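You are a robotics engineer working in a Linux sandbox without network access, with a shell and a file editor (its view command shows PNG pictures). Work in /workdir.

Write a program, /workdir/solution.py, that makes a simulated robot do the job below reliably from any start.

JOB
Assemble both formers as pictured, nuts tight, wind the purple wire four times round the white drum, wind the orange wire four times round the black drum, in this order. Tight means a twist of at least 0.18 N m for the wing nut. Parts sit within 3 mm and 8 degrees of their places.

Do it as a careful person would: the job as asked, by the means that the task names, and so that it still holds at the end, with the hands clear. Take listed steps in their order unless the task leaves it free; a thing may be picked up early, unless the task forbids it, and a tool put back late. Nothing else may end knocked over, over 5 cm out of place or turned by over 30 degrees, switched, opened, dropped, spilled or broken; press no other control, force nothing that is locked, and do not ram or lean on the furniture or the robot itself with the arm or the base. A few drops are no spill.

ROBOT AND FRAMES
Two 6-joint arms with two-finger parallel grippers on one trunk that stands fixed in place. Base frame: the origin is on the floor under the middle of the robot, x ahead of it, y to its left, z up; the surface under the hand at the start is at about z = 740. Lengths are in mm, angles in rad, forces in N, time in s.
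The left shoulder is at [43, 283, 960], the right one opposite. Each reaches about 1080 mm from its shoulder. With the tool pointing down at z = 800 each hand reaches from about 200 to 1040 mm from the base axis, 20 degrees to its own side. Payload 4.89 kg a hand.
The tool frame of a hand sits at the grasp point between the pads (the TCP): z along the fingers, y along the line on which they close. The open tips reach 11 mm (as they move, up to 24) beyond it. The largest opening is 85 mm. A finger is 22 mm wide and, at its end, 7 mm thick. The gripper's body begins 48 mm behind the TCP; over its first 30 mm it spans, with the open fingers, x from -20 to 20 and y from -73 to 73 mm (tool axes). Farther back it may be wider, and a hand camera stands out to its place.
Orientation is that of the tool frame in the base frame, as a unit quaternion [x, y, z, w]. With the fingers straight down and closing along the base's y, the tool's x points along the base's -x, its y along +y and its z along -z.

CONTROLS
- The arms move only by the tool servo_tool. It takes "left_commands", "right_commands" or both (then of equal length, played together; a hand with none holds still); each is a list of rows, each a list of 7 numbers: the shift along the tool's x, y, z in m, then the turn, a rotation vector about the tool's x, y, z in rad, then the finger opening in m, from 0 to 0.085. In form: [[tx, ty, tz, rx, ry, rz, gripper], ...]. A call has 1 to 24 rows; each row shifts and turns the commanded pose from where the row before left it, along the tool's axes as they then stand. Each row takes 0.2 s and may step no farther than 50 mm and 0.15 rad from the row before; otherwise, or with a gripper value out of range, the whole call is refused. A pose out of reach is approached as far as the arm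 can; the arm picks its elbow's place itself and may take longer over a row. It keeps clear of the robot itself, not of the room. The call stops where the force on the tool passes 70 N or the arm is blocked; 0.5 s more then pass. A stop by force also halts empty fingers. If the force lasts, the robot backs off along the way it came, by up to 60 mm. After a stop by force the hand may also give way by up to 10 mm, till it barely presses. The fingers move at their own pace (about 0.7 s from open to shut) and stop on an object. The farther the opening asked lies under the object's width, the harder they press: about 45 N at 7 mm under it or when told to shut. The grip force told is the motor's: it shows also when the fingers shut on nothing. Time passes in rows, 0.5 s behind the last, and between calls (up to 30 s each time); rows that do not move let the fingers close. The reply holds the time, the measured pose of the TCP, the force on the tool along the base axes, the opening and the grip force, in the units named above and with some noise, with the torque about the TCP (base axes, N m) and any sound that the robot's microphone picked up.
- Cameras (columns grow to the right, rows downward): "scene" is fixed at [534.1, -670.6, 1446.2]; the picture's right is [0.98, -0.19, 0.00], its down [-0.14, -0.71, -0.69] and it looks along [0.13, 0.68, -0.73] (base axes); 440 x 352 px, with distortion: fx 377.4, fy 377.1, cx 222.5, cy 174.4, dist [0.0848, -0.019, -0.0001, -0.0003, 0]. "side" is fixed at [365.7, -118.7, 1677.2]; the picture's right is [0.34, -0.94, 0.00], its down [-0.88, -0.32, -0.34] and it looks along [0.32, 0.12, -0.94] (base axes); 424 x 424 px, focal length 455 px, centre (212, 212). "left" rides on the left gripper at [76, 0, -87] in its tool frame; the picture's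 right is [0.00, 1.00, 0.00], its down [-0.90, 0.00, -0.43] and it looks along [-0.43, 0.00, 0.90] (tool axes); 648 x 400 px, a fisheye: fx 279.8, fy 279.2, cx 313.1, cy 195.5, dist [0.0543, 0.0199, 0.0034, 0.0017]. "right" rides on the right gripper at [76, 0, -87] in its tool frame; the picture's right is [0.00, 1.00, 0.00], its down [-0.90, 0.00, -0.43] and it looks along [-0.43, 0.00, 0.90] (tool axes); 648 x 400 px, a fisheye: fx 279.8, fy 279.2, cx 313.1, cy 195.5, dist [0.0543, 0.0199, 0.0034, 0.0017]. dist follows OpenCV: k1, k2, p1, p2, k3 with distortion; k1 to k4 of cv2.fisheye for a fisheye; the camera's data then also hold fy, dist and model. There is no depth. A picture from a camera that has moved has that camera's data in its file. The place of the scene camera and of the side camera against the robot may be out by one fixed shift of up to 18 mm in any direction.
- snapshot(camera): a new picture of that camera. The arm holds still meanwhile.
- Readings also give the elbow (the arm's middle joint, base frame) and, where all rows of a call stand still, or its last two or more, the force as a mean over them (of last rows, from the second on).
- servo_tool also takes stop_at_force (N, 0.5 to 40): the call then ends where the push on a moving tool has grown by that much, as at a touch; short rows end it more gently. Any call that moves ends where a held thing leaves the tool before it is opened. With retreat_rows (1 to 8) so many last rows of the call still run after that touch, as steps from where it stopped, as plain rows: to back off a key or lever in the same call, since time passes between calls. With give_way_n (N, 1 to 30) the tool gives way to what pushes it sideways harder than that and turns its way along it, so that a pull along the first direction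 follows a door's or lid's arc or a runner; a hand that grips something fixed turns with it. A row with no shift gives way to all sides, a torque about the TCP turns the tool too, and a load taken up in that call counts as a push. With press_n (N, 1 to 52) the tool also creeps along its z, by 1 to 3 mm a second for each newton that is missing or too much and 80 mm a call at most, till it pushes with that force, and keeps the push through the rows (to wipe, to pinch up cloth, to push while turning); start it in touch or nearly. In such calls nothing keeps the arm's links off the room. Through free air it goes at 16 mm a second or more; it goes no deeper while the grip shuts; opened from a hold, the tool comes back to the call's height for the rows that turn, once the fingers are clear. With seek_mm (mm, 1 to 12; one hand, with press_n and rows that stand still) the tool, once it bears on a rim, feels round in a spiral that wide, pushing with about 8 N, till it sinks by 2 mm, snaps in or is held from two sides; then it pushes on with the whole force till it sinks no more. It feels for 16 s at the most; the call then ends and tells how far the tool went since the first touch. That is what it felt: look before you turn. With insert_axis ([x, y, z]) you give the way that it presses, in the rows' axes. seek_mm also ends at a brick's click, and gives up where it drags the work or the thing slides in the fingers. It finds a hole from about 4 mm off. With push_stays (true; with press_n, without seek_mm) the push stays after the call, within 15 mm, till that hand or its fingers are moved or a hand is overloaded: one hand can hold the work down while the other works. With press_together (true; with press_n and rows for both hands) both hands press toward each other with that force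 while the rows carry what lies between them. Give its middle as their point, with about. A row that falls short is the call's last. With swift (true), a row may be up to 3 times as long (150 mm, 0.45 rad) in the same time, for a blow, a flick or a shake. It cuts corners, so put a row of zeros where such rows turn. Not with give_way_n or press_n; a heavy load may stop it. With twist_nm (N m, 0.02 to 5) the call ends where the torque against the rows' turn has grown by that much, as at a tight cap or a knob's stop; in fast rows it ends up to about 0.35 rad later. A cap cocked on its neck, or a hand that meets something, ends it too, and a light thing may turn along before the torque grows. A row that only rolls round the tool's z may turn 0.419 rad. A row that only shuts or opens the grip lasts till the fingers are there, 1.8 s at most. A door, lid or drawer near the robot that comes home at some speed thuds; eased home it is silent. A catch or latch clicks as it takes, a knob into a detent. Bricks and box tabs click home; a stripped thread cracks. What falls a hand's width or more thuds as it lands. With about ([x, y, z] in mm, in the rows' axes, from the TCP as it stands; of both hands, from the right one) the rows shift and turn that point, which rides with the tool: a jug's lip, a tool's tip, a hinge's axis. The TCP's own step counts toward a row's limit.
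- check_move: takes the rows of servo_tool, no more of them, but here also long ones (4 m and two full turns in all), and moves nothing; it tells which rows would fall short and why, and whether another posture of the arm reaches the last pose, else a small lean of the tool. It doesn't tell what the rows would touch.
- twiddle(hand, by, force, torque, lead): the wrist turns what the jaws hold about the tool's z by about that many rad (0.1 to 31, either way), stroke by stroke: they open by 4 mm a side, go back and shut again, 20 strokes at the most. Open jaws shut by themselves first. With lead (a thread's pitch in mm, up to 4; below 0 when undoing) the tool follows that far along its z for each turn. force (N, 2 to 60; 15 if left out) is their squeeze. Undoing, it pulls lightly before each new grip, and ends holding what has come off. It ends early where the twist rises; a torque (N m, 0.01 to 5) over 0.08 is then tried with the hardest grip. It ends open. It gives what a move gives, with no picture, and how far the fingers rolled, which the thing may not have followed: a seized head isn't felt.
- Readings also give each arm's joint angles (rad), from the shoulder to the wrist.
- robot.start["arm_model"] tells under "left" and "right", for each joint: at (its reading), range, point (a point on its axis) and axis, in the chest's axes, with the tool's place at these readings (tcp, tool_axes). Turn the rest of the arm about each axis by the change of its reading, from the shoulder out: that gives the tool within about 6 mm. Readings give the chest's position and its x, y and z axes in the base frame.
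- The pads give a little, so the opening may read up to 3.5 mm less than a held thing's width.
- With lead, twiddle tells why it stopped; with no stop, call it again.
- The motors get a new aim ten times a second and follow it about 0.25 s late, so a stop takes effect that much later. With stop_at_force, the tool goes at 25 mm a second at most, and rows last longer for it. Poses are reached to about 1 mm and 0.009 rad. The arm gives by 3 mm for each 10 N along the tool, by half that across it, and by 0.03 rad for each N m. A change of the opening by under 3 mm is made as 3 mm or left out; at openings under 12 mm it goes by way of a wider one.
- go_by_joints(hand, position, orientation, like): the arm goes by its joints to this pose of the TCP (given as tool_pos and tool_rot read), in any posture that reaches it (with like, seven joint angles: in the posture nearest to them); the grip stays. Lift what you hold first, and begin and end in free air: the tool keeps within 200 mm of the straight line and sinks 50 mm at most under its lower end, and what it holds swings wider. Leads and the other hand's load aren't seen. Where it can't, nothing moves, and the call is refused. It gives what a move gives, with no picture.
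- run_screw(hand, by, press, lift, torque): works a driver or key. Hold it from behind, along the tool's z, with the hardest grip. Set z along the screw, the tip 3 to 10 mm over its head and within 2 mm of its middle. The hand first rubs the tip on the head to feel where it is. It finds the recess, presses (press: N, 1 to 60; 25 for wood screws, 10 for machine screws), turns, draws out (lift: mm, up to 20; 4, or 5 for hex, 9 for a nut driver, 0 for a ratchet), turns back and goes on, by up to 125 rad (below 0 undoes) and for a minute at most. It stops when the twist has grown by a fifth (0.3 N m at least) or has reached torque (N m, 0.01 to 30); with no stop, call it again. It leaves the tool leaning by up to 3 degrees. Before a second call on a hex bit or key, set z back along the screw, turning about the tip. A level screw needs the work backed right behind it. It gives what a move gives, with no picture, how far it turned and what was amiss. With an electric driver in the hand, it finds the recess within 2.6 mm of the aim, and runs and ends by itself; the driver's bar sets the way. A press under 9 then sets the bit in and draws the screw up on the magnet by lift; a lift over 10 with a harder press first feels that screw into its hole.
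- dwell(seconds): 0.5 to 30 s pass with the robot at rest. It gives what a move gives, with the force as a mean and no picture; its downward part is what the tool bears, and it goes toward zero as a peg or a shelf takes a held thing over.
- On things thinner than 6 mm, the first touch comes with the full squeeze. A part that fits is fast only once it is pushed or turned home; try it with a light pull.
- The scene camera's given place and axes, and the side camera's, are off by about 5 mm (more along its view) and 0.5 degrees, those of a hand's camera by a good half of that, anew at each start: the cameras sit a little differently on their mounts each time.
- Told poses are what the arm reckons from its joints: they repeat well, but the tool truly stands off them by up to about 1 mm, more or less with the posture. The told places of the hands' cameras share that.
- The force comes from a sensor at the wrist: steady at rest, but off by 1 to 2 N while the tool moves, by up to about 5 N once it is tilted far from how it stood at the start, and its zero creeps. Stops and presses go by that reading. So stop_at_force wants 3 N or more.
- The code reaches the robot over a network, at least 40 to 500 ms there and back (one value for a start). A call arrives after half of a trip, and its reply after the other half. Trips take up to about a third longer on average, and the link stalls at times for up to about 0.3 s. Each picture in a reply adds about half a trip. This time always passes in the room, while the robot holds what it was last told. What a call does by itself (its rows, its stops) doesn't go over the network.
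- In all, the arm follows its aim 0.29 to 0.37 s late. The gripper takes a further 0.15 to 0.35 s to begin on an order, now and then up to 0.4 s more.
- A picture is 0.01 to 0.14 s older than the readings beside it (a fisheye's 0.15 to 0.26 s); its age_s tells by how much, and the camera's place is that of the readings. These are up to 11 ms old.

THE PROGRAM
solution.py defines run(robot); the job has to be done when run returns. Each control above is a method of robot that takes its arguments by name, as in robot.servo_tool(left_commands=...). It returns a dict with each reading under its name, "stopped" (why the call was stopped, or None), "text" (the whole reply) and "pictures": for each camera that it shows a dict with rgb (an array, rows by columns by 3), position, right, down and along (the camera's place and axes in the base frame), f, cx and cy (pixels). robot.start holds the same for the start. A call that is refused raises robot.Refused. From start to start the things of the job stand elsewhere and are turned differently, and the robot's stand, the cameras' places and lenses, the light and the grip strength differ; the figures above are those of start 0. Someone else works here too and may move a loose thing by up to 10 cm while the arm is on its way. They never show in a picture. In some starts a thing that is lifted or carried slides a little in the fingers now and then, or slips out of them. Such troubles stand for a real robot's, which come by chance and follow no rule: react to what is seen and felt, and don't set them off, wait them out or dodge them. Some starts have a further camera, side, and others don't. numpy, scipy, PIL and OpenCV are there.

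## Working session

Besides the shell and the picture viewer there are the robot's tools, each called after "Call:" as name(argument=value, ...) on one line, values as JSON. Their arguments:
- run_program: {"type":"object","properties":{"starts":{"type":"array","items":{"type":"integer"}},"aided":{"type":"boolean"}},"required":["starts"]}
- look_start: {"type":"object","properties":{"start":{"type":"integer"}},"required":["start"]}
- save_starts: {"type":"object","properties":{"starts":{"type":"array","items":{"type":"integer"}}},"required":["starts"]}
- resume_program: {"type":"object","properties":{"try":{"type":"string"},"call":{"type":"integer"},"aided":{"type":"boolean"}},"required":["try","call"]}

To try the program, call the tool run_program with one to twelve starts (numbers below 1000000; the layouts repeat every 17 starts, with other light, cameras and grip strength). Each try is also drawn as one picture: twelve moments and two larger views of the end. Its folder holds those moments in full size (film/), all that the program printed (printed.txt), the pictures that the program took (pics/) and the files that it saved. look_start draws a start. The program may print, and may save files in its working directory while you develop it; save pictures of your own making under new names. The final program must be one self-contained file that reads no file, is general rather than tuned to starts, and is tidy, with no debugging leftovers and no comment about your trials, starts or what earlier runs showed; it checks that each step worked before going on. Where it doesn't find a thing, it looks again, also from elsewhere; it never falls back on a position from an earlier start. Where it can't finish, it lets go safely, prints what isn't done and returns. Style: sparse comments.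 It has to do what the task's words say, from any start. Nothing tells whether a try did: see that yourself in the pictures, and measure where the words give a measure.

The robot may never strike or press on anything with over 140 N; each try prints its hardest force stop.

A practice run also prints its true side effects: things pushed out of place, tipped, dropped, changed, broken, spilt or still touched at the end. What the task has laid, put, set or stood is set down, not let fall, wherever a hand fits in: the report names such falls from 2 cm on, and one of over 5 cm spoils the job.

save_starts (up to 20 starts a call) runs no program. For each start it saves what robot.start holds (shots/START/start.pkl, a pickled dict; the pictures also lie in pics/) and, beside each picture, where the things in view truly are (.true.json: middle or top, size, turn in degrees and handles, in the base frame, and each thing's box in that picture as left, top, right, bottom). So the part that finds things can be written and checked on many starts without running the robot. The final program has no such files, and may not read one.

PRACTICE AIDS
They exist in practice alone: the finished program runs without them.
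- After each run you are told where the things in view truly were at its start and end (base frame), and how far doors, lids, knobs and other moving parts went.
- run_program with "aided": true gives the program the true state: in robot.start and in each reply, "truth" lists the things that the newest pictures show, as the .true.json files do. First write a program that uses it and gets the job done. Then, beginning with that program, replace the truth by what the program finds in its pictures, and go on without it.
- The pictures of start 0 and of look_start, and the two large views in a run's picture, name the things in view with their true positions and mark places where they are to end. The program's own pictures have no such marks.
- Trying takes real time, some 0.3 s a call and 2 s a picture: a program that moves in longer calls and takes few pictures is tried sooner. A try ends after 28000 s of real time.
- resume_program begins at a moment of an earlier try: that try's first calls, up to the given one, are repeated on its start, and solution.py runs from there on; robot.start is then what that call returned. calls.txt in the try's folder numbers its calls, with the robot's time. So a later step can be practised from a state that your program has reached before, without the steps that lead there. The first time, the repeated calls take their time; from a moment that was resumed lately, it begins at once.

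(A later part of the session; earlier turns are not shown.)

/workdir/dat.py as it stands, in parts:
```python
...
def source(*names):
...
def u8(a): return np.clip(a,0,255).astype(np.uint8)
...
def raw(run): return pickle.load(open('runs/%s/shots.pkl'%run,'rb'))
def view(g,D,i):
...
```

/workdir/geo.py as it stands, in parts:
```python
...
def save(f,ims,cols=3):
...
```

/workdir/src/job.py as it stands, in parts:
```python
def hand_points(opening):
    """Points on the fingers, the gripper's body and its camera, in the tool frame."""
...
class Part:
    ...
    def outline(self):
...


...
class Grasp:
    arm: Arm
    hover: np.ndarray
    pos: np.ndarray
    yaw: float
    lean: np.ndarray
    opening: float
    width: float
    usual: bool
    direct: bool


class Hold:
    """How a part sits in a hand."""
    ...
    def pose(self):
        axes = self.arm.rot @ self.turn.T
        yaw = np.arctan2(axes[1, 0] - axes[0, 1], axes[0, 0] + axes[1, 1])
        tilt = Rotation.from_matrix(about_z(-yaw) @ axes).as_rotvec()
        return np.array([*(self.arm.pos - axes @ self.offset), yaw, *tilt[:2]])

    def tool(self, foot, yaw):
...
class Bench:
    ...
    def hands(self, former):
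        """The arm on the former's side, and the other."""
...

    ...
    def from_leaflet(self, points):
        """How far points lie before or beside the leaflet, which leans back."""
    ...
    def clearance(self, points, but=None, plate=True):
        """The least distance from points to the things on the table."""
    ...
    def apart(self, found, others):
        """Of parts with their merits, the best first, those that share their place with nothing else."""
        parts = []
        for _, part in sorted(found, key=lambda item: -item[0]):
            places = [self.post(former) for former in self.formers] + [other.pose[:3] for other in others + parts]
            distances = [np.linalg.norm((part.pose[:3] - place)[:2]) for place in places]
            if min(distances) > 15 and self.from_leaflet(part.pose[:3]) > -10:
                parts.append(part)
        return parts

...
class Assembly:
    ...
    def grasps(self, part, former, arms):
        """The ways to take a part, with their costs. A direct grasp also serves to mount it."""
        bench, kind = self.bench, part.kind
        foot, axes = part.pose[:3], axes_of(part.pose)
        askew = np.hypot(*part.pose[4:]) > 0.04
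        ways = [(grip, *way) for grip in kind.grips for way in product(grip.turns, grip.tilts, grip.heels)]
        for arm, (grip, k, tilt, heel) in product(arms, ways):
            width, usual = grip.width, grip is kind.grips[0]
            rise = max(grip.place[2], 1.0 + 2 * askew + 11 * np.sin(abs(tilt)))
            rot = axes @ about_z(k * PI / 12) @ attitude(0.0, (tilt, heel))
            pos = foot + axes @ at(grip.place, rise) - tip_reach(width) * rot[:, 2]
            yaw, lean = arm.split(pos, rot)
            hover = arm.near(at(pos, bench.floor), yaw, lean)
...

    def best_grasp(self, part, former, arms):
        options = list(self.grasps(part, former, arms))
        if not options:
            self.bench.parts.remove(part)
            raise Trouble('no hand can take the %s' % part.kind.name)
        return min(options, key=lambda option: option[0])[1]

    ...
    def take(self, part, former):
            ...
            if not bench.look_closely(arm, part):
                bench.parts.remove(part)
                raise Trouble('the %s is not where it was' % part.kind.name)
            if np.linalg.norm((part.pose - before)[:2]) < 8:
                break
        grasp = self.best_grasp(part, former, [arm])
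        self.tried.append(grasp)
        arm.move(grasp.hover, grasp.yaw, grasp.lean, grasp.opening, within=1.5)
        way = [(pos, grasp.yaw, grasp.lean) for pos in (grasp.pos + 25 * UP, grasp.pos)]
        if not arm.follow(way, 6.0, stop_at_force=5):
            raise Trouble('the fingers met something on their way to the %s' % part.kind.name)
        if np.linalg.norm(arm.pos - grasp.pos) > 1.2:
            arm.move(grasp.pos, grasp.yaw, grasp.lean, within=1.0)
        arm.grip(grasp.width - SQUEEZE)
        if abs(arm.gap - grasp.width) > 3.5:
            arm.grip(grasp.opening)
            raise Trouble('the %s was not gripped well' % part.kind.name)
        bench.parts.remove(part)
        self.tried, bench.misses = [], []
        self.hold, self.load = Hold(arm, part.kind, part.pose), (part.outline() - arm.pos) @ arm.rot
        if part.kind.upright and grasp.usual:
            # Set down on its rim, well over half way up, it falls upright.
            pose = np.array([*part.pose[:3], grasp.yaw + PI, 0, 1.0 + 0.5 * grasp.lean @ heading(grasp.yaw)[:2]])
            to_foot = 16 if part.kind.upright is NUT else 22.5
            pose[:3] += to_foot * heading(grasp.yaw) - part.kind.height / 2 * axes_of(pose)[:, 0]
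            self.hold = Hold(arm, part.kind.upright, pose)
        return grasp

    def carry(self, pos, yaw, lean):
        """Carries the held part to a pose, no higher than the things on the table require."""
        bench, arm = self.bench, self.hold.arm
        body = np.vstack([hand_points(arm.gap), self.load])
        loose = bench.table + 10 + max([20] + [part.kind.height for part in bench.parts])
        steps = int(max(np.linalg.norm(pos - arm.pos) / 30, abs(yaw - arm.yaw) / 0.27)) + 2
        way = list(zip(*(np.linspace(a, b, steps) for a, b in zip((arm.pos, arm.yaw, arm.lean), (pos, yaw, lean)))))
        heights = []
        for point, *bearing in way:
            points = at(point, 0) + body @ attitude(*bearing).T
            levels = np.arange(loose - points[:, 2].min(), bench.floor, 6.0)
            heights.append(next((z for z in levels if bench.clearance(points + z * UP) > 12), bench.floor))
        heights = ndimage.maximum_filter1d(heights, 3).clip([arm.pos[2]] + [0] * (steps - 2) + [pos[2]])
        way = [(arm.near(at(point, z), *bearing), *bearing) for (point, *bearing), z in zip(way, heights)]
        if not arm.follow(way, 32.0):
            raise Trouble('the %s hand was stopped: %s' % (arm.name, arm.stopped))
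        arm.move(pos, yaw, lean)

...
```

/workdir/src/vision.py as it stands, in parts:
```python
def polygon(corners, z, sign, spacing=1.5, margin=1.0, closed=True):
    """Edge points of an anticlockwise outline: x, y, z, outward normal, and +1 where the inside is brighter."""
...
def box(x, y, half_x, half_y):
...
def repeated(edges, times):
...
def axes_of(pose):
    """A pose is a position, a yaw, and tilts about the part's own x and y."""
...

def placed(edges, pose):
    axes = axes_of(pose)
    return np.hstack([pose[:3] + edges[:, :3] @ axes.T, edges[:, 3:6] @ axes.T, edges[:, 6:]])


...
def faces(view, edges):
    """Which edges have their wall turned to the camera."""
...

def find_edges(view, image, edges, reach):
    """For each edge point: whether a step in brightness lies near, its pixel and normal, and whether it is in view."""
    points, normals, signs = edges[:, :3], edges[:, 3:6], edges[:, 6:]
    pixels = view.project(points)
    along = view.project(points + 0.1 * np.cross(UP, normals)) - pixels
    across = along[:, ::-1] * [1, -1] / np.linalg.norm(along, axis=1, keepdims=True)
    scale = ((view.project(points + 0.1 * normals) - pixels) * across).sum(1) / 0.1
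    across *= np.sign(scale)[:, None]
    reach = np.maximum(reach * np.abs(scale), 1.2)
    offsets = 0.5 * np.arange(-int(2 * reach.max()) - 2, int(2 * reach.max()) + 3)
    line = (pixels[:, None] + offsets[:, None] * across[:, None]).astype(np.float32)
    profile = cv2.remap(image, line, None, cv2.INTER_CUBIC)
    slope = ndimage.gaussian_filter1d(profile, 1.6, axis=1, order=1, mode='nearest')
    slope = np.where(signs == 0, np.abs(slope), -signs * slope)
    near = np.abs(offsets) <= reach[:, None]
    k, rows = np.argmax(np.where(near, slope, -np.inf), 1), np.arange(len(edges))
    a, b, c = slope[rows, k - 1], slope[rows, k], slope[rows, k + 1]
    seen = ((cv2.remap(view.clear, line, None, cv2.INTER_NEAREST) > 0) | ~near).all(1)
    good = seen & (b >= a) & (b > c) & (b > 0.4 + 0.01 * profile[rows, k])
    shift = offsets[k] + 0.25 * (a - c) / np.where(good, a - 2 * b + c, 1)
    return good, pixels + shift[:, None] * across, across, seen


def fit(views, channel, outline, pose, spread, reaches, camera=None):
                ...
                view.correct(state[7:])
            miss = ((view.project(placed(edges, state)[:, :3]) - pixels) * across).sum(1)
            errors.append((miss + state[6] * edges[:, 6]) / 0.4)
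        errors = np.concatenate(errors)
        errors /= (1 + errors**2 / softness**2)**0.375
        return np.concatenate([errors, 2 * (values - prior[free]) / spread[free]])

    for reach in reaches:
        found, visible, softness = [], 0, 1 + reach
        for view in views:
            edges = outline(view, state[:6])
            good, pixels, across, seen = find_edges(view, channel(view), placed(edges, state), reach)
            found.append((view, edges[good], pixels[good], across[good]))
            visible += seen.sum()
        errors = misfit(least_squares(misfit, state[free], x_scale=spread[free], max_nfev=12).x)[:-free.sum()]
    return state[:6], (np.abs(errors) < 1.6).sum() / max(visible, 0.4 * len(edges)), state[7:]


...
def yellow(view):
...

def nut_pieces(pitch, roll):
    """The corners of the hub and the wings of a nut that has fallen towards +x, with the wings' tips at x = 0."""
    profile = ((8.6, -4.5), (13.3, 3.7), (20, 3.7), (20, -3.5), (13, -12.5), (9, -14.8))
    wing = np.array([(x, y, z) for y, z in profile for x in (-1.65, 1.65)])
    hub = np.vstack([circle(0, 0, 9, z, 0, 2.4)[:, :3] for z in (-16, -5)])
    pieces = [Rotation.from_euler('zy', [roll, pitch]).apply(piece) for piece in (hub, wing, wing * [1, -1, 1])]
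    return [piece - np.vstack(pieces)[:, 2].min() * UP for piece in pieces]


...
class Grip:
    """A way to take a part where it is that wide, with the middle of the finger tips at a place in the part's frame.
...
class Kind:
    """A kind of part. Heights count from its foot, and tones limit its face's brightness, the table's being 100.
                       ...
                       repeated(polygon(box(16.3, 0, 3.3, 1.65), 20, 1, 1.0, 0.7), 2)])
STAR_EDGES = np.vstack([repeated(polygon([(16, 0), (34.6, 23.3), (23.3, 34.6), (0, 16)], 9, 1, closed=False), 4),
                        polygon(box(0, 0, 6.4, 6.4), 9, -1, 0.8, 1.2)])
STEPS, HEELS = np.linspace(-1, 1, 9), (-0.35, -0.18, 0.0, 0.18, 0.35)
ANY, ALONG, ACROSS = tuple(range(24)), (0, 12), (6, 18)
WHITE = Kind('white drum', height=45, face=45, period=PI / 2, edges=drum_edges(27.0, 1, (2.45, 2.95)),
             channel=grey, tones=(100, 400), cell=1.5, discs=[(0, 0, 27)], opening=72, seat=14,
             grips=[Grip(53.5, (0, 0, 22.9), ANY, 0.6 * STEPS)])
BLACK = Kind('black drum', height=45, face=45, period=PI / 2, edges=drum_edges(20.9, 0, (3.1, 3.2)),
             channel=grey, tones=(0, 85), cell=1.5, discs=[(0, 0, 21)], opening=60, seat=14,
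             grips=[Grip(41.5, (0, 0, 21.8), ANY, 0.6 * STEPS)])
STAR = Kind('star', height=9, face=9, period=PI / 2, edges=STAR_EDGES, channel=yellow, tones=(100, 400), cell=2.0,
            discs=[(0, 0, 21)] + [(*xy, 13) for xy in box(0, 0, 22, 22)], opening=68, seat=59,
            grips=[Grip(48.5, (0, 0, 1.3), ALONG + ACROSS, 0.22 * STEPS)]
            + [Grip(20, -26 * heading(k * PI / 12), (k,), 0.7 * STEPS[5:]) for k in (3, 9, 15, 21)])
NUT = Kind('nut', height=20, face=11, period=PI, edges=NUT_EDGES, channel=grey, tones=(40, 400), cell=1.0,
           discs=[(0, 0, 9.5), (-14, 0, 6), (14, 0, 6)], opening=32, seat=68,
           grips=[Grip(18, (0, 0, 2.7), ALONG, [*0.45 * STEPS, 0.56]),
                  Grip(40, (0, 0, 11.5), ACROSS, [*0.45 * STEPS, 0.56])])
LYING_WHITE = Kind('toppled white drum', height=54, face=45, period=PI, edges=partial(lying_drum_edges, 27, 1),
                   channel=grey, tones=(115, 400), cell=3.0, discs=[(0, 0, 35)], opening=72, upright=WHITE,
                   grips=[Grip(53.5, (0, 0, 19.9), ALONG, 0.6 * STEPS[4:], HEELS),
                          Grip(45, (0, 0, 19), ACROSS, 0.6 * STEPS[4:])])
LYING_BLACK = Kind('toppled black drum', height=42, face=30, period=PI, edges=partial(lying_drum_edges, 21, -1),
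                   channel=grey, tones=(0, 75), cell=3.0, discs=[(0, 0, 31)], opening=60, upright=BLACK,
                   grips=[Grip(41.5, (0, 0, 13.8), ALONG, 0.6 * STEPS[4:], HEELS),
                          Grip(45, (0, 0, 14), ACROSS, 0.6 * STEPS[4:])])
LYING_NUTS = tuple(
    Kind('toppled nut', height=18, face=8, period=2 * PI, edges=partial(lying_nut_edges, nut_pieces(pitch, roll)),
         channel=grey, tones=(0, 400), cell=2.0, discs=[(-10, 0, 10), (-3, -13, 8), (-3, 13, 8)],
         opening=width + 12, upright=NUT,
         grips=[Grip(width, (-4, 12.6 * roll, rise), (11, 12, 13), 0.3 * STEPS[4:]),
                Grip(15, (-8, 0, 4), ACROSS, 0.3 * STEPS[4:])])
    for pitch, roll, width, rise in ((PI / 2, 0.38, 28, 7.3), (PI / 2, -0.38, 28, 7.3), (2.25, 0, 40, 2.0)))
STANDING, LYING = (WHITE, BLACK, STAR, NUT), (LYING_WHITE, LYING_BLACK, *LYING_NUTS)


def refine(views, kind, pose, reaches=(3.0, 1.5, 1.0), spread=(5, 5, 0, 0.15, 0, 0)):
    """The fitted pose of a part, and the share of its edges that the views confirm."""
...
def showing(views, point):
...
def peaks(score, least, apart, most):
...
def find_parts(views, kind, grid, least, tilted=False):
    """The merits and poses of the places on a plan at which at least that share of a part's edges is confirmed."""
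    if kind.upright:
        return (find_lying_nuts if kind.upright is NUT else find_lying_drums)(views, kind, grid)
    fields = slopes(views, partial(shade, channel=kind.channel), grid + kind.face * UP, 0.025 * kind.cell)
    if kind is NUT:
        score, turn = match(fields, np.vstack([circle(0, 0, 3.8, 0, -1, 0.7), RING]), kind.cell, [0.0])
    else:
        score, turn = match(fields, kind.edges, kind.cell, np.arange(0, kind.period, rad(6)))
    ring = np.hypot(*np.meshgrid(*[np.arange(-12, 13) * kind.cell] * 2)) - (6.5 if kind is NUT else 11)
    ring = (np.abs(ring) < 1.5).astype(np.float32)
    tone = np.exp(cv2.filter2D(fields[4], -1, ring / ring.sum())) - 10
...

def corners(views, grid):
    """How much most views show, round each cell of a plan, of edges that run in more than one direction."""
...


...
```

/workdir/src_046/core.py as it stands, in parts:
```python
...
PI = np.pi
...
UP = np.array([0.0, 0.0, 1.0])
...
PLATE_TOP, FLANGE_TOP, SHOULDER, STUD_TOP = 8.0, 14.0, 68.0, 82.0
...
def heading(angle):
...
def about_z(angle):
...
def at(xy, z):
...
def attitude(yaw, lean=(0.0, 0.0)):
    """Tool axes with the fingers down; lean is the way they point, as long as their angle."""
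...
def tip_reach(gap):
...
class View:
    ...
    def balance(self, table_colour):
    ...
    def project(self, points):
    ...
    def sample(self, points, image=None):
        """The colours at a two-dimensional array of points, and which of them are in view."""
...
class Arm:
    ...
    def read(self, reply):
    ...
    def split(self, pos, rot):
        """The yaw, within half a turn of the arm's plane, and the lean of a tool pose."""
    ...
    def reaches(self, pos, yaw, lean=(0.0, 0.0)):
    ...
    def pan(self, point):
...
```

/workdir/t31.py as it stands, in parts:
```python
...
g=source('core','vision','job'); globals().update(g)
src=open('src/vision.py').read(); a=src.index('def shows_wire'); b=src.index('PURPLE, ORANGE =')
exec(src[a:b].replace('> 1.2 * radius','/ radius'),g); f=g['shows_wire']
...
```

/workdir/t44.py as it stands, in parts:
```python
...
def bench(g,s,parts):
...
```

```bash
cd /workdir && cp -r src src_054 && cat > t50.py <<'E'
from dat import *
import sys,time
from PIL import Image
g=source('core','vision','job'); D=raw('054_start234')
V=[view(g,D,i) for i in range(28,38)]
ims=[]
for v in V:
    y=g['yellow'](v); t=v.tone
    m=np.log(0.5*(t[...,0]+t[...,1])+10)-np.log(t[...,2]+10); o=np.log(t[...,0]+10)-np.log(t[...,1]+10)
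    p=v.project(np.array([709,-35,820.])).astype(int)
    a=lambda im:cv2.resize(cv2.getRectSubPix(im,(130,130),tuple(map(float,p))),None,fx=1.2,fy=1.2)
    ims.append(np.vstack([a(u8(v.rgb)),a(u8(np.dstack([y]*3))),a(u8(np.dstack([100*m+50]*3)))]))
Image.fromarray(np.hstack(ims)).save('v/a.png')
E
python t50.py
```

```text
(no output)
```

View /workdir/v/a.png

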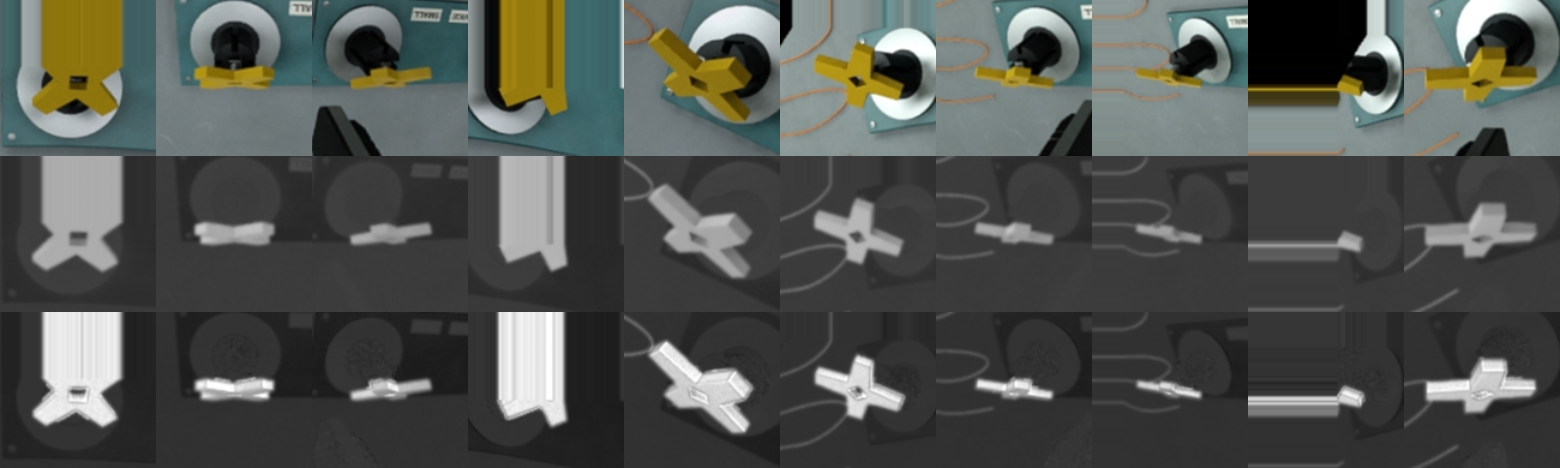

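```bash
cd /workdir && python - <<'E'
import re
s=open('src/vision.py').read()
s=s.replace("def find_edges(view, image, edges, reach):","def find_edges(view, image, edges, axis, reach):")
s=s.replace("np.cross(UP, normals)) - pixels","np.cross(axis, normals)) - pixels")
s=s.replace("""        found, visible, softness = [], 0, 1 + reach
""","""        found, visible, softness, axis = [], 0, 1 + reach, axes_of(state)[:, 2]
""")
s=s.replace("placed(edges, state), reach)","placed(edges, state), axis, reach)")
s=s.replace('''def nut_pieces(pitch, roll):''','''def slanting_star_edges(view, pose):
    """The outline of a star as seen from any side."""
    rim, above = STAR_RIM.copy(), ((view.place - pose[:3]) @ axes_of(pose))[2] > 4.5
    rim[faces(view, placed(rim, pose)) == above, 2] = 0
    return rim


def nut_pieces(pitch, roll):''')
s=s.replace('''STAR_EDGES = np.vstack([repeated(polygon([(16, 0), (34.6, 23.3), (23.3, 34.6), (0, 16)], 9, 1, closed=False), 4),
                        polygon(box(0, 0, 6.4, 6.4), 9, -1, 0.8, 1.2)])
''','''STAR_RIM = repeated(polygon([(16, 0), (34.6, 23.3), (23.3, 34.6), (0, 16)], 9, 1, closed=False), 4)
STAR_EDGES = np.vstack([STAR_RIM, polygon(box(0, 0, 6.4, 6.4), 9, -1, 0.8, 1.2)])
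''')
s=s.replace('''STANDING, LYING = (WHITE, BLACK, STAR, NUT), (LYING_WHITE, LYING_BLACK, *LYING_NUTS)
''','''SLANTING_STAR = Kind('slanting star', height=9, face=9, period=PI / 2, edges=slanting_star_edges, channel=yellow,
                     tones=(100, 400), cell=4.0, discs=STAR.discs, opening=68, upright=STAR, grips=STAR.grips[:1])
STANDING, LYING = (WHITE, BLACK, STAR, NUT), (LYING_WHITE, LYING_BLACK, SLANTING_STAR, *LYING_NUTS)
''')
s=s.replace('''        return (find_lying_nuts if kind.upright is NUT else find_lying_drums)(views, kind, grid)
''','''        return {NUT: find_lying_nuts, STAR: find_slanting_stars}.get(kind.upright, find_lying_drums)(views, kind, grid)
''')
s=s.replace('''def corners(views, grid):''','''def find_slanting_stars(views, kind, grid):
    """Tries all slants on the places in space that look yellow from everywhere."""
    masks = [cv2.GaussianBlur((yellow(view) > 95).astype(np.float32), (0, 0), 1.5) for view in views]

    def yellowness(points):
        values, seen = np.array([view.sample(points, mask) for view, mask in zip(views, masks)]).swapaxes(0, 1)
        return (values * seen).sum(0) / (seen.sum(0) + 0.5)

    space = np.array([grid + z * UP for z in np.arange(0, 100, 6)])
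    density = ndimage.gaussian_filter(np.array([yellowness(level) for level in space])**4, (2, 3, 3))
    body = np.array([r * heading((k + 0.5) * PI / 2) for k in range(4) for r in (13, 21, 29, 37)])
    slants = np.array([(0, 0, 0, yaw, *(tilt * heading(way)[:2])) for yaw in np.arange(6) * PI / 12
                       for tilt in np.arange(0.3, 1.6, 0.25) for way in np.arange(20) * PI / 10])
    bodies, found = np.array([body @ axes_of(slant).T for slant in slants]), []
    for cell in peaks(density, 0.03, 11, 4):
        centres = space[cell] + np.array(list(product((-6, 0, 6), repeat=3)))
        scores = np.array([yellowness(centre + bodies).mean(1) for centre in centres])
        for i, k in zip(*np.unravel_index(np.argsort(-scores.ravel())[:3], scores.shape)):
            start = slants[k] + [*(centres[i] - 4.5 * axes_of(slants[k])[:, 2]), 0, 0, 0]
            pose, share = refine(showing(views, centres[i]), kind, start, (6, 4, 2.5, 1.5), (8, 8, 8, 0.3, 0.3, 0.3))
            print('  cand', space[cell], '%.3f %.2f' % (density[cell], scores[i, k]), start, pose, '%.2f' % share)
            if share > 0.4 and np.hypot(*pose[4:]) > 0.15:
                found.append((0.6 * share, pose))
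    return found


def corners(views, grid):''')
open('src/vision.py','w').write(s)
E
cat > t51.py <<'E'
from dat import *
import sys,time
np.set_printoptions(precision=2,suppress=True,linewidth=200)
g=source('core','vision','job'); D=raw('054_start234')
for s in (28,38,48):
    V=[view(g,D,i) for i in range(s,s+10)]
    t=time.time(); r=g['find_slanting_stars'](V,g['SLANTING_STAR'],g['plan']((743,75),(300,560),4.0,739.5)); print(time.time()-t,len(r))
E
python t51.py
```

```text
  cand [695.  179.  805.5] 0.373 0.90 [702.26 184.59 801.2    0.    -0.09  -0.29] [703.25 184.4  799.86  -0.     0.01  -0.  ] 0.92
  cand [695.  179.  805.5] 0.373 0.90 [702.33 185.   801.2    0.    -0.    -0.3 ] [703.25 184.4  799.86  -0.     0.01  -0.  ] 0.92
  cand [695.  179.  805.5] 0.373 0.90 [701.   183.67 801.2    0.    -0.3    0.  ] [703.24 184.39 799.87  -0.     0.     0.  ] 0.92
  cand [703.  -33.  835.5] 0.330 0.87 [699.77 -33.   826.36   0.     0.     0.8 ] [705.76 -35.07 816.81   0.     0.     0.85] 0.66
  cand [703.  -33.  835.5] 0.330 0.86 [699.1  -33.   827.26   0.     0.     1.05] [704.03 -34.68 816.96   0.01   0.     0.94] 0.41
  cand [703.  -33.  835.5] 0.330 0.85 [699.18 -32.19 827.26   1.05   1.     0.32] [697.78 -34.57 829.17   1.13   1.03   0.25] 0.29
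  cand [967.   51.  799.5] 0.037 0.28 [971.05  54.38 797.26   0.52   1.05   0.  ] [975.27  55.04 793.54   0.44   0.99   0.19] 0.28
  cand [967.   51.  799.5] 0.037 0.27 [965.05  47.62 803.26   1.05   0.     1.05] [966.34  48.42 800.78   0.96  -0.07   1.  ] 0.26
  cand [967.   51.  799.5] 0.037 0.27 [958.87  47.73 803.26   1.31   0.32   1.  ] [961.61  44.94 802.32   1.31   0.34   0.98] 0.21
5.569168329238892 2
  cand [695.  183.  805.5] 0.375 0.89 [702.08 182.22 807.2    0.    -0.18  -0.24] [703.15 184.28 799.87  -0.     0.01   0.  ] 0.93
  cand [695.  183.  805.5] 0.375 0.89 [702.26 182.59 807.2    0.    -0.09  -0.29] [703.15 184.28 799.87  -0.     0.01   0.  ] 0.93
  cand [695.  183.  805.5] 0.375 0.89 [701.78 181.92 807.2    0.    -0.24  -0.18] [703.13 184.27 799.87  -0.     0.01   0.01] 0.93
  cand [703.  -33.  835.5] 0.348 0.87 [699.77 -33.   826.36   0.     0.     0.8 ] [705.84 -35.26 817.39   0.     0.     0.85] 0.56
  cand [703.  -33.  835.5] 0.348 0.87 [699.1  -33.   827.26   0.     0.     1.05] [702.83 -33.26 816.86   0.08   0.09   0.99] 0.32
  cand [703.  -33.  835.5] 0.348 0.84 [699.23 -31.99 827.26   1.31   1.05   0.  ] [700.69 -35.57 822.56   1.31   1.07   0.05] 0.22
  cand [967.   51.  799.5] 0.044 0.28 [964.49  47.03 796.36   0.26   0.65   0.47] [966.64  49.46 796.19   0.22   0.65   0.54] 0.22
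  cand [967.   51.  799.5] 0.044 0.28 [971.05  41.62 803.26   1.05   0.     1.05] [969.02  43.01 802.31   0.99  -0.01   1.04] 0.21
  cand [967.   51.  799.5] 0.044 0.28 [970.49  47.03 790.36   0.26   0.65   0.47] [972.59  49.93 789.79   0.16   0.6    0.56] 0.26
  cand [971.  -25.  799.5] 0.043 0.29 [969.24 -22.29 796.36   0.26   0.76   0.25] [971.3  -20.34 795.72   0.34   0.75   0.2 ] 0.26
  cand [971.  -25.  799.5] 0.043 0.29 [967.93 -28.07 798.3    0.79   0.     1.3 ] [965.55 -25.55 799.27   0.74   0.05   1.27] 0.26
  cand [971.  -25.  799.5] 0.043 0.29 [968.24 -27.76 797.26   0.79   0.     1.05] [960.8  -23.45 801.3    0.67  -0.11   1.  ] 0.26
4.717904567718506 1
  cand [703.  -33.  835.5] 0.386 0.88 [705.1  -33.   827.26   0.     0.     1.05] [705.7  -34.68 817.36   0.     0.     0.86] 0.81
  cand [703.  -33.  835.5] 0.386 0.87 [705.1  -39.   827.26   0.     0.     1.05] [705.77 -34.82 817.63   0.01   0.     0.86] 0.77
  cand [703.  -33.  835.5] 0.386 0.85 [705.77 -33.   826.36   0.     0.     0.8 ] [705.69 -34.68 817.33   0.     0.     0.86] 0.81
  cand [695.  183.  805.5] 0.346 0.91 [702.08 182.22 801.2    0.    -0.18  -0.24] [703.33 184.73 799.65  -0.     0.01   0.  ] 0.93
  cand [695.  183.  805.5] 0.346 0.91 [702.26 182.59 801.2    0.    -0.09  -0.29] [703.33 184.73 799.66  -0.     0.01  -0.  ] 0.93
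  cand [695.  183.  805.5] 0.346 0.91 [701.78 181.92 801.2    0.    -0.24  -0.18] [703.33 184.73 799.65  -0.     0.01   0.  ] 0.93
  cand [971.   51.  799.5] 0.045 0.31 [967.93  54.07 798.3    0.79   1.3    0.  ] [969.67  55.28 796.96   0.94   1.31  -0.24] 0.31
  cand [971.   51.  799.5] 0.045 0.31 [962.49  48.97 802.36   1.31   0.47   0.65] [956.67  47.18 807.18   1.34   0.5    0.66] 0.22
  cand [971.   51.  799.5] 0.045 0.31 [973.79  56.66 790.36   1.05   0.65   0.47] [975.5   53.69 791.55   1.08   0.65   0.45] 0.21
  cand [971.  -25.  799.5] 0.035 0.28 [974.1  -22.39 791.26   0.52   1.     0.32] [978.02 -22.11 786.24   0.46   0.94   0.44] 0.19
  cand [971.  -25.  799.5] 0.035 0.27 [962.87 -28.27 803.26   1.31   0.32   1.  ] [958.04 -25.93 806.33   1.21   0.27   1.01] 0.26
  cand [971.  -25.  799.5] 0.035 0.27 [967.62 -23.05 797.26   1.05   1.05   0.  ] [968.5  -20.15 794.19   0.97   1.01   0.11] 0.26
4.64693284034729 3
```

```bash
cd /workdir && python - <<'E'
s=open('src/vision.py').read()
a=s.index('def find_slanting_stars'); b=s.index('def corners(views')
s=s[:a]+'''def find_slanting_stars(views, kind, grid):
    """Tries all slants at the places in space that look yellow from everywhere."""
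    masks = [cv2.GaussianBlur((yellow(view) > 95).astype(np.float32), (0, 0), 2.0) for view in views]

    def yellowness(points):
        values, seen = np.array([view.sample(points, mask) for view, mask in zip(views, masks)]).swapaxes(0, 1)
        return (values * seen).sum(0) / (seen.sum(0) + 0.5)

    space = np.array([grid + z * UP for z in np.arange(0, 100, 6)])
    density = ndimage.gaussian_filter(np.array([yellowness(level) for level in space])**4, (2, 3, 3))
    body = np.array([r * heading((k + 0.5) * PI / 2) for k in range(4) for r in (13, 26, 34, 38)])
    slants = np.array([(0, 0, 0, yaw, *(tilt * heading(way)[:2])) for yaw in np.arange(6) * PI / 12
                       for tilt in np.arange(0.3, 1.6, 0.25) for way in np.arange(20) * PI / 10])
    axes, found = np.array([axes_of(slant) for slant in slants]), []
    for cell in peaks(density, 0.06, 11, 4):
        centres, starts = space[cell] + list(product((-12, -6, 0, 6, 12), repeat=3)), []
        near = showing(views, space[cell])
        for centre in centres:
            scores = yellowness(centre + body @ axes.swapaxes(1, 2)).mean(1)
            k = scores.argmax()
            starts.append((scores[k], slants[k] + [*(centre - 4.5 * axes[k, :, 2]), 0, 0, 0]))
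        for _, start in sorted(starts, key=lambda item: -item[0])[:5 * (len(near) > 2)]:
            pose, share = refine(near, kind, start, (6, 5, 4, 2.5, 1.5), (8, 8, 8, 0.3, 0.3, 0.3))
            if share > 0.42 and np.hypot(*pose[4:]) > 0.15:
                found.append((0.6 * share, pose))
    return found


'''+s[b:]
open('src/vision.py','w').write(s)
E
cat > t52.py <<'E'
from dat import *
import sys,time,copy
from scipy.spatial.transform import Rotation as R
np.set_printoptions(precision=2,suppress=True,linewidth=200)
g=source('core','vision','job'); D=raw('054_start234'); rng=np.random.default_rng(int(sys.argv[1])); UP=g['UP']
post=np.array([703,-35,739.5])
def star_points():
    a=np.arange(-35,35,0.3); x,y=np.meshgrid(a,a); u,v=np.abs(x+y)/2**.5,np.abs(x-y)/2**.5
    w=np.interp(np.maximum(u,v),[11.3,41],[11.3,8]); m=(np.minimum(u,v)<w)&(np.maximum(u,v)<41)&(np.maximum(abs(x),abs(y))>6.4)
    rim=m&~g['ndimage'].binary_erosion(m)
    return np.vstack([np.c_[x[m],y[m],0*x[m]+z] for z in (0,9)]+[np.c_[x[rim],y[rim],0*x[rim]+z] for z in np.arange(0,9,.3)])
P0=star_points()
def inside(P):
    r=np.hypot(*(P-post).T[:2]); z=P[:,2]-post[2]
    return ((r<21)&(z<59))|((r<5)&(z<82))|((r<49)&(z<14))|(z<0)
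def paint(v,pose):
    P=pose[:3]+P0@g['axes_of'](pose).T; w=v.place-P; w/=np.linalg.norm(w,axis=1,keepdims=True); vis=np.ones(len(P),bool)
    for s in range(3,70,3): vis&=~inside(P+s*w)
    p=(v.project(P[vis])*3+1).round().astype(int); ok=(p>=0).all(1)&(p[:,0]<648*3)&(p[:,1]<1200)
    m=np.zeros((1200,648*3),np.float32); m[p[ok,1],p[ok,0]]=1
    m=cv2.GaussianBlur(cv2.resize(cv2.morphologyEx(m,cv2.MORPH_CLOSE,np.ones((3,3))),(648,400),interpolation=cv2.INTER_AREA),(0,0),.6)[...,None]
    v=copy.copy(v); v.rgb=(v.rgb*(1-m)+m*np.array([140,115,15],np.float32)); v.balance(v.table_colour); return v
def wiped(i):
    v=view(g,D,i); p=v.project(np.array([709,-35,820.])); yy,xx=np.indices((400,648))
    m=(g['yellow'](v)>75)&(np.hypot(xx-p[0],yy-p[1])<75)
    v.rgb=cv2.inpaint(u8(v.rgb),cv2.dilate(m.astype(np.uint8),np.ones((7,7))),3,cv2.INPAINT_TELEA).astype(np.float32); return v
def lean_pose():
    while True:
        tilt=rng.uniform(.3,1.4); a=rng.uniform(0,6.28); n=np.array([np.sin(tilt)*np.cos(a),np.sin(tilt)*np.sin(a),np.cos(tilt)])
        yaw=rng.uniform(0,1.57); rv=g['about_z'](-yaw)@(tilt*np.cross(UP,n)/np.sin(tilt))
        b=a+rng.normal()*.3; r=rng.uniform(5,60); pose=np.array([*(post+r*g['heading'](b)+130*UP),yaw,*rv[:2]]); Q=P0[::40]@g['axes_of'](pose).T
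        while not inside(pose[:3]+Q).any(): pose[2]-=1
        pose[2]+=1
        if pose[2]<post[2]+85: return pose
if __name__=='__main__':
  W=[[wiped(i) for i in range(s,s+10)] for s in (28,38,48)]
  for n in range(int(sys.argv[2])):
    pose=lean_pose(); V=[paint(v,pose) for v in W[n%3]]
    t=time.time(); r=g['find_slanting_stars'](V,g['SLANTING_STAR'],g['plan']((743,75),(300,560),4.0,739.5))
    c=lambda p:p[:3]+4.5*g['axes_of'](p)[:,2]; out='none'
    if r:
        m,p=max(r,key=lambda x:x[0]); A=g['axes_of'](pose).T@g['axes_of'](p)
        out='share %.2f err %.1f mm %.2f rad'%(m/.6,np.linalg.norm(c(p)-c(pose)),np.arccos(min(1,abs(A[2,2]))))
    print(n,c(pose)-post,'tilt %.2f'%np.hypot(*pose[4:]),out,'%.1fs'%(time.time()-t),flush=True)
E
python t52.py 1 12 > /tmp/a.txt & python t52.py 2 12 > /tmp/b.txt; wait; cat /tmp/a.txt /tmp/b.txt
```

```text
0 [ 20.12 -15.42  66.93] tilt 0.86 share 0.83 err 0.0 mm 0.00 rad 9.2s
1 [ 5.11 -8.15 81.24] tilt 0.77 share 0.79 err 0.0 mm 0.00 rad 6.7s
2 [-25.24  -5.03  56.92] tilt 1.13 share 0.77 err 0.0 mm 0.00 rad 11.2s
3 [18.1  13.49 64.14] tilt 0.80 share 0.92 err 0.0 mm 0.00 rad 8.5s
4 [-28.12  55.01  39.94] tilt 1.13 share 0.92 err 0.0 mm 0.00 rad 5.8s
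5 [-59.23 -19.45  36.05] tilt 1.10 share 0.86 err 0.0 mm 0.00 rad 8.2s
6 [34.2  24.6  39.91] tilt 0.87 share 0.89 err 0.0 mm 0.00 rad 6.5s
7 [ 32.04 -44.69  36.41] tilt 1.01 share 0.72 err 0.0 mm 0.00 rad 4.9s
8 [-53.3    4.03  33.93] tilt 0.86 share 0.82 err 0.0 mm 0.00 rad 8.5s
9 [  7.65 -17.78  72.23] tilt 1.05 share 0.75 err 0.0 mm 0.00 rad 4.9s
10 [ 19.84 -25.95  76.16] tilt 0.39 share 0.97 err 0.0 mm 0.00 rad 5.7s
11 [ 51.91 -12.5   27.71] tilt 0.60 share 0.89 err 0.0 mm 0.00 rad 10.1s
0 [15.05 36.95 57.74] tilt 0.59 share 0.95 err 0.0 mm 0.00 rad 9.0s
1 [13.94 42.95 39.04] tilt 1.10 share 0.92 err 0.0 mm 0.00 rad 6.9s
2 [23.62 21.2  53.73] tilt 0.92 share 0.90 err 0.0 mm 0.00 rad 11.9s
3 [18.78 -3.36 70.44] tilt 1.00 share 0.78 err 0.0 mm 0.00 rad 6.6s
4 [-24.91  -4.46  71.5 ] tilt 0.68 share 0.98 err 0.0 mm 0.00 rad 6.1s
5 [ 36.93 -21.31  23.9 ] tilt 0.52 share 0.81 err 0.1 mm 0.00 rad 8.7s
6 [-31.33   6.5   64.3 ] tilt 0.75 share 0.93 err 0.0 mm 0.00 rad 7.0s
7 [-43.14 -19.15  41.28] tilt 1.28 share 0.80 err 0.0 mm 0.00 rad 5.7s
8 [-9.28  2.51 82.52] tilt 0.67 share 0.93 err 0.0 mm 0.00 rad 7.9s
9 [-29.88  -1.27  55.15] tilt 1.07 share 0.94 err 0.0 mm 0.00 rad 4.7s
10 [-17.61  -9.87  83.89] tilt 1.37 share 0.79 err 0.1 mm 0.00 rad 4.5s
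11 [ 5.95  5.31 84.97] tilt 0.49 share 0.96 err 0.0 mm 0.00 rad 8.9s
```

```bash
cd /workdir && cat t44.py; python - <<'E'
s=open('src/vision.py').read()
s=s.replace('''tones=(100, 400), cell=4.0, discs=STAR.discs, opening=68, upright=STAR, grips=STAR.grips[:1])
''','''tones=(100, 400), cell=4.0, discs=STAR.discs, opening=61, upright=STAR,
                     grips=STAR.grips[:1] + [Grip(20, 26 * heading(k * PI / 12) + UP, (k,), -np.arange(0, 1.7, 0.2))
                                             for k in (3, 9, 15, 21)])
''')
open('src/vision.py','w').write(s)
s=open('src/job.py').read()
s=s.replace('''    hover: np.ndarray
    pos: np.ndarray
''','''    hover: np.ndarray
    start: np.ndarray
    pos: np.ndarray
''')
s=s.replace('''            places = [self.post(former) for former in self.formers] + [other.pose[:3] for other in others + parts]
            distances = [np.linalg.norm((part.pose[:3] - place)[:2]) for place in places]
            if min(distances) > 15 and self.from_leaflet(part.pose[:3]) > -10:
''','''            places = [self.post(former) for former in self.formers if part.kind is not SLANTING_STAR]
            places += [other.pose[:3] for other in others + parts]
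            distances = [np.linalg.norm((part.pose[:3] - place)[:2]) for place in places]
            if min(distances, default=np.inf) > 15 and self.from_leaflet(part.pose[:3]) > -10:
''')
a=s.index("        askew = np.hypot(*part.pose[4:]) > 0.04"); b=s.index("    def best_grasp")
s=s[:a]+'''        askew, slanting = np.hypot(*part.pose[4:]) > 0.04, kind is SLANTING_STAR
        ways = [(grip, *way) for grip in kind.grips for way in product(grip.turns, grip.tilts, grip.heels)]
        for arm, (grip, k, tilt, heel) in product(arms, ways):
            width, usual = grip.width, grip is kind.grips[0]
            rise = max(grip.place[2], 0 if slanting else 1.0 + 2 * askew + 11 * np.sin(abs(tilt)))
            rot = axes @ about_z(k * PI / 12) @ attitude(0.0, (tilt, heel))
            pos = foot + axes @ at(grip.place, rise) - tip_reach(width) * rot[:, 2]
            start, (yaw, lean) = pos + 25 * (-rot[:, 2] if slanting else UP), arm.split(pos, rot)
            hover = arm.near(at(start, max(bench.floor, start[2])), yaw, lean)
            if np.linalg.norm(lean) > 0.9 or not (arm.reaches(hover, yaw, lean) and arm.reaches(start, yaw, lean)):
                continue
            post = bench.post(former)
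            direct = (usual and tilt == 0 and k % 6 == 0 and not (askew or kind.upright)
                      and arm.reaches(at(post, bench.floor + 15), arm.pan(post)))
            cost = 0.3 * abs(yaw - arm.pan(foot)) + (1.5 * (arm is not bench.hands(former)[0]) if direct else 3)
            if slanting:
                cost += 6 * np.linalg.norm(lean) + (10 if usual else 3) * abs(tilt) + 2 * (not usual)
            elif kind.upright:
                best_tilt = 0.0 if kind.upright is NUT else 0.38
                cost += 6 * (not usual) + 2 * (k % 6 > 0) + 10 * abs(heel) + 4 * abs(tilt - best_tilt)
            else:
                cost += 10 * abs(tilt) + 2 * (kind is STAR and not usual)
            cost += sum(3 for old in self.tried if np.linalg.norm(old.pos - pos) < 6 and abs(old.yaw - yaw) < 0.2)
            for opening, extra in ((width + kind.opening - kind.width, 0.0), (width + 7, 0.7)):
                room = min(bench.room(p, yaw, lean, opening, but=part, plate=slanting or foot[2] < bench.table + 7)
                           for p in (pos, (start + hover) / 2))
                if room > 0.8 and pos[2] + (hand_points(opening) @ rot[2]).min() > bench.table - 2:
                    grasp = Grasp(arm, hover, start, pos, yaw, lean, opening, width, usual, direct)
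                    yield cost + extra - min(room, 5), grasp

'''+s[b:]
s=s.replace("for pos in (grasp.pos + 25 * UP, grasp.pos)]","for pos in (grasp.start, grasp.pos)]")
a=s.index("        self.hold, self.load = Hold(arm, part.kind, part.pose)"); b=s.index("    def carry(")
s=s[:a]+'''        self.hold, self.load = self.hold_of(part, grasp), (part.outline() - arm.pos) @ arm.rot
        return grasp

    def hold_of(self, part, grasp):
        """A part that the hand cannot turn level counts as level once it is far enough over to fall that way."""
        arm, kind = grasp.arm, part.kind
        if kind is SLANTING_STAR:
            axes = axes_of(part.pose)
            slant = max(0.0, np.arccos(min(1.0, -axes[:, 2] @ arm.rot[:, 2])) - 0.6)
            level = Rotation.from_rotvec(slant * arm.rot[:, 1]).as_matrix() @ axes
            foot = part.pose[:3] + level[:, 2] * ((part.outline() - part.pose[:3]) @ level[:, 2]).min()
            return Hold(arm, STAR, pose_of(foot, level))
        if kind.upright and grasp.usual:
            pose = np.array([*part.pose[:3], grasp.yaw + PI, 0, 1.0 + 0.5 * grasp.lean @ heading(grasp.yaw)[:2]])
            to_foot = 16 if kind.upright is NUT else 22.5
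            pose[:3] += to_foot * heading(grasp.yaw) - kind.height / 2 * axes_of(pose)[:, 0]
            return Hold(arm, kind.upright, pose)
        return Hold(arm, kind, part.pose)

'''+s[b:]
s=s.replace('''        axes = self.arm.rot @ self.turn.T
        yaw = np.arctan2(axes[1, 0] - axes[0, 1], axes[0, 0] + axes[1, 1])
        tilt = Rotation.from_matrix(about_z(-yaw) @ axes).as_rotvec()
        return np.array([*(self.arm.pos - axes @ self.offset), yaw, *tilt[:2]])
''','''        axes = self.arm.rot @ self.turn.T
        return pose_of(self.arm.pos - axes @ self.offset, axes)
''')
s=s.replace('''            levels = np.arange(loose - points[:, 2].min(), bench.floor, 6.0)
            heights.append(next((z for z in levels if bench.clearance(points + z * UP) > 12), bench.floor))
''','''            top = max(bench.floor, bench.table + STUD_TOP + 14 - points[:, 2].min())
            levels = np.arange(loose - points[:, 2].min(), top, 6.0)
            heights.append(next((z for z in levels if bench.clearance(points + z * UP) > 12), top))
''')
open('src/job.py','w').write(s)
s=open('src/vision.py').read()
s=s.replace('''def placed(edges, pose):''','''def pose_of(position, axes):
    yaw = np.arctan2(axes[1, 0] - axes[0, 1], axes[0, 0] + axes[1, 1])
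    return np.array([*position, yaw, *Rotation.from_matrix(about_z(-yaw) @ axes).as_rotvec()[:2]])


def placed(edges, pose):''')
open('src/vision.py','w').write(s)
E
```

```text
from dat import *
import json,sys,time
def src(d):
    g={"__name__":"__main__"}
    exec(compile(''.join(open('%s/%s.py'%(d,n)).read() for n in ('core','vision','job')),'sol','exec'),g); return g
O,N=src('src_046'),src('src')
class R: start=pickle.load(open('shots/0/start.pkl','rb'))
PL={0:(703,-75),1:(703,-75),5:(703,-75),10:(703,-75),2:(803,25),8:(803,25),3:(703,-25),11:(703,-25),4:(803,-75),9:(803,-75),12:(803,-75),6:(803,-25),7:(753,-125),13:(703,75),14:(803,-125),15:(753,-75),16:(753,25)}
KN={'white drum':'WHITE','black drum':'BLACK','keeper star':'STAR','wing nut':'NUT'}
def layout(s):
    T={}
    for f in glob.glob('shots/%d/pics/*.true.json'%s):
        d=json.load(open(f))
        for t in (d if isinstance(d,list) else d.get('things',d)):
            if t['name'] in KN: T[(KN[t['name']],*t['centre'][:2])]=np.radians(t['yaw'])
    return [(k[0],np.array([k[1],k[2],740,y,0,0])) for k,y in T.items()]
def bench(g,s,parts):
    x,y=PL[s]; b=g['Bench'](R); b.plates={a:np.array([x,y,740,0,0,0.]) for a in b.arms}
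    b.leaflet=x+228 if g is O else np.array([x+228,y+(99 if s==8 else 0)])
    b.parts=[g['Part'](g[k] if isinstance(k,str) else g['LYING'][k],p.copy()) for k,p in parts]; return b
def best(g,b,i):
    A=g['Assembly'](b); p=b.parts[i]
    f=b.formers[int(p.kind.sort is g['BLACK'] or p.kind.sort is not g['WHITE'] and p.pose[1]<b.plate[1])]
    o=list(A.grasps(p,f,b.arms))
    return min(o,key=lambda t:t[0]) if o else None
if __name__=='__main__':
  rng=np.random.default_rng(0)
  if sys.argv[1]=='same':
    n=bad=0
    for s in range(17):
        L=layout(s)
        for rep in range(2):
            if rep: L=[(int(rng.integers(2,5)) if k=='NUT' else {'WHITE':0,'BLACK':1}.get(k,k),p+[0,0,0,rng.uniform(0,6),0,0]) for k,p in L]
            bo,bn=bench(O,s,L),bench(N,s,L)
            for i in range(len(L)):
                a,b=best(O,bo,i),best(N,bn,i); n+=1
                if (a is None)!=(b is None) or a and (np.linalg.norm(a[1].pos-b[1].pos)>0.2 or abs(a[1].yaw-b[1].yaw)>0.01):
                    bad+=1; print(s,L[i][0],L[i][1][:4].round(1),*[x and (round(x[0],1),x[1].pos.round(),round(x[1].yaw,2),x[1].lean.round(2),x[1].width) for x in (a,b)])
    print(n,bad)
  else:
    n=0; fo=0; fn=[]
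    t=time.time()
    while time.time()-t<float(sys.argv[2]):
        s=int(rng.integers(17)); L=layout(s); i=int(rng.integers(len(L))); k,p=L[i]
        if k in sys.argv[3:]: continue
        a=rng.uniform(0,7); p[:2]+=rng.uniform(40,100)*np.array([np.cos(a),np.sin(a)]); p[3]+=rng.uniform(-.5,.5)
        rank={'WHITE':0,'BLACK':1,'STAR':2,'NUT':3}
        L=[L[i]]+[q for j,q in enumerate(L) if j!=i and rank[q[0]]>=rank[k]]
        bn=bench(N,s,L)
        for f in bn.formers: f.mounted+=[f.drum]*(rank[k]>1)+[N['STAR']]*(rank[k]>2)
        if bn.clearance(bn.parts[0].outline(),but=bn.parts[0])<3 or p[0]<PL[s][0]-165: continue
        n+=1; b=best(N,bn,0)
        if b is None: fn.append((s,k,p[:4].round(1)))
        elif not b[1].usual and k=='STAR': fo+=1
    print(n,'by arm',fo,'none',len(fn)); [print(f) for f in fn[:25]]
```

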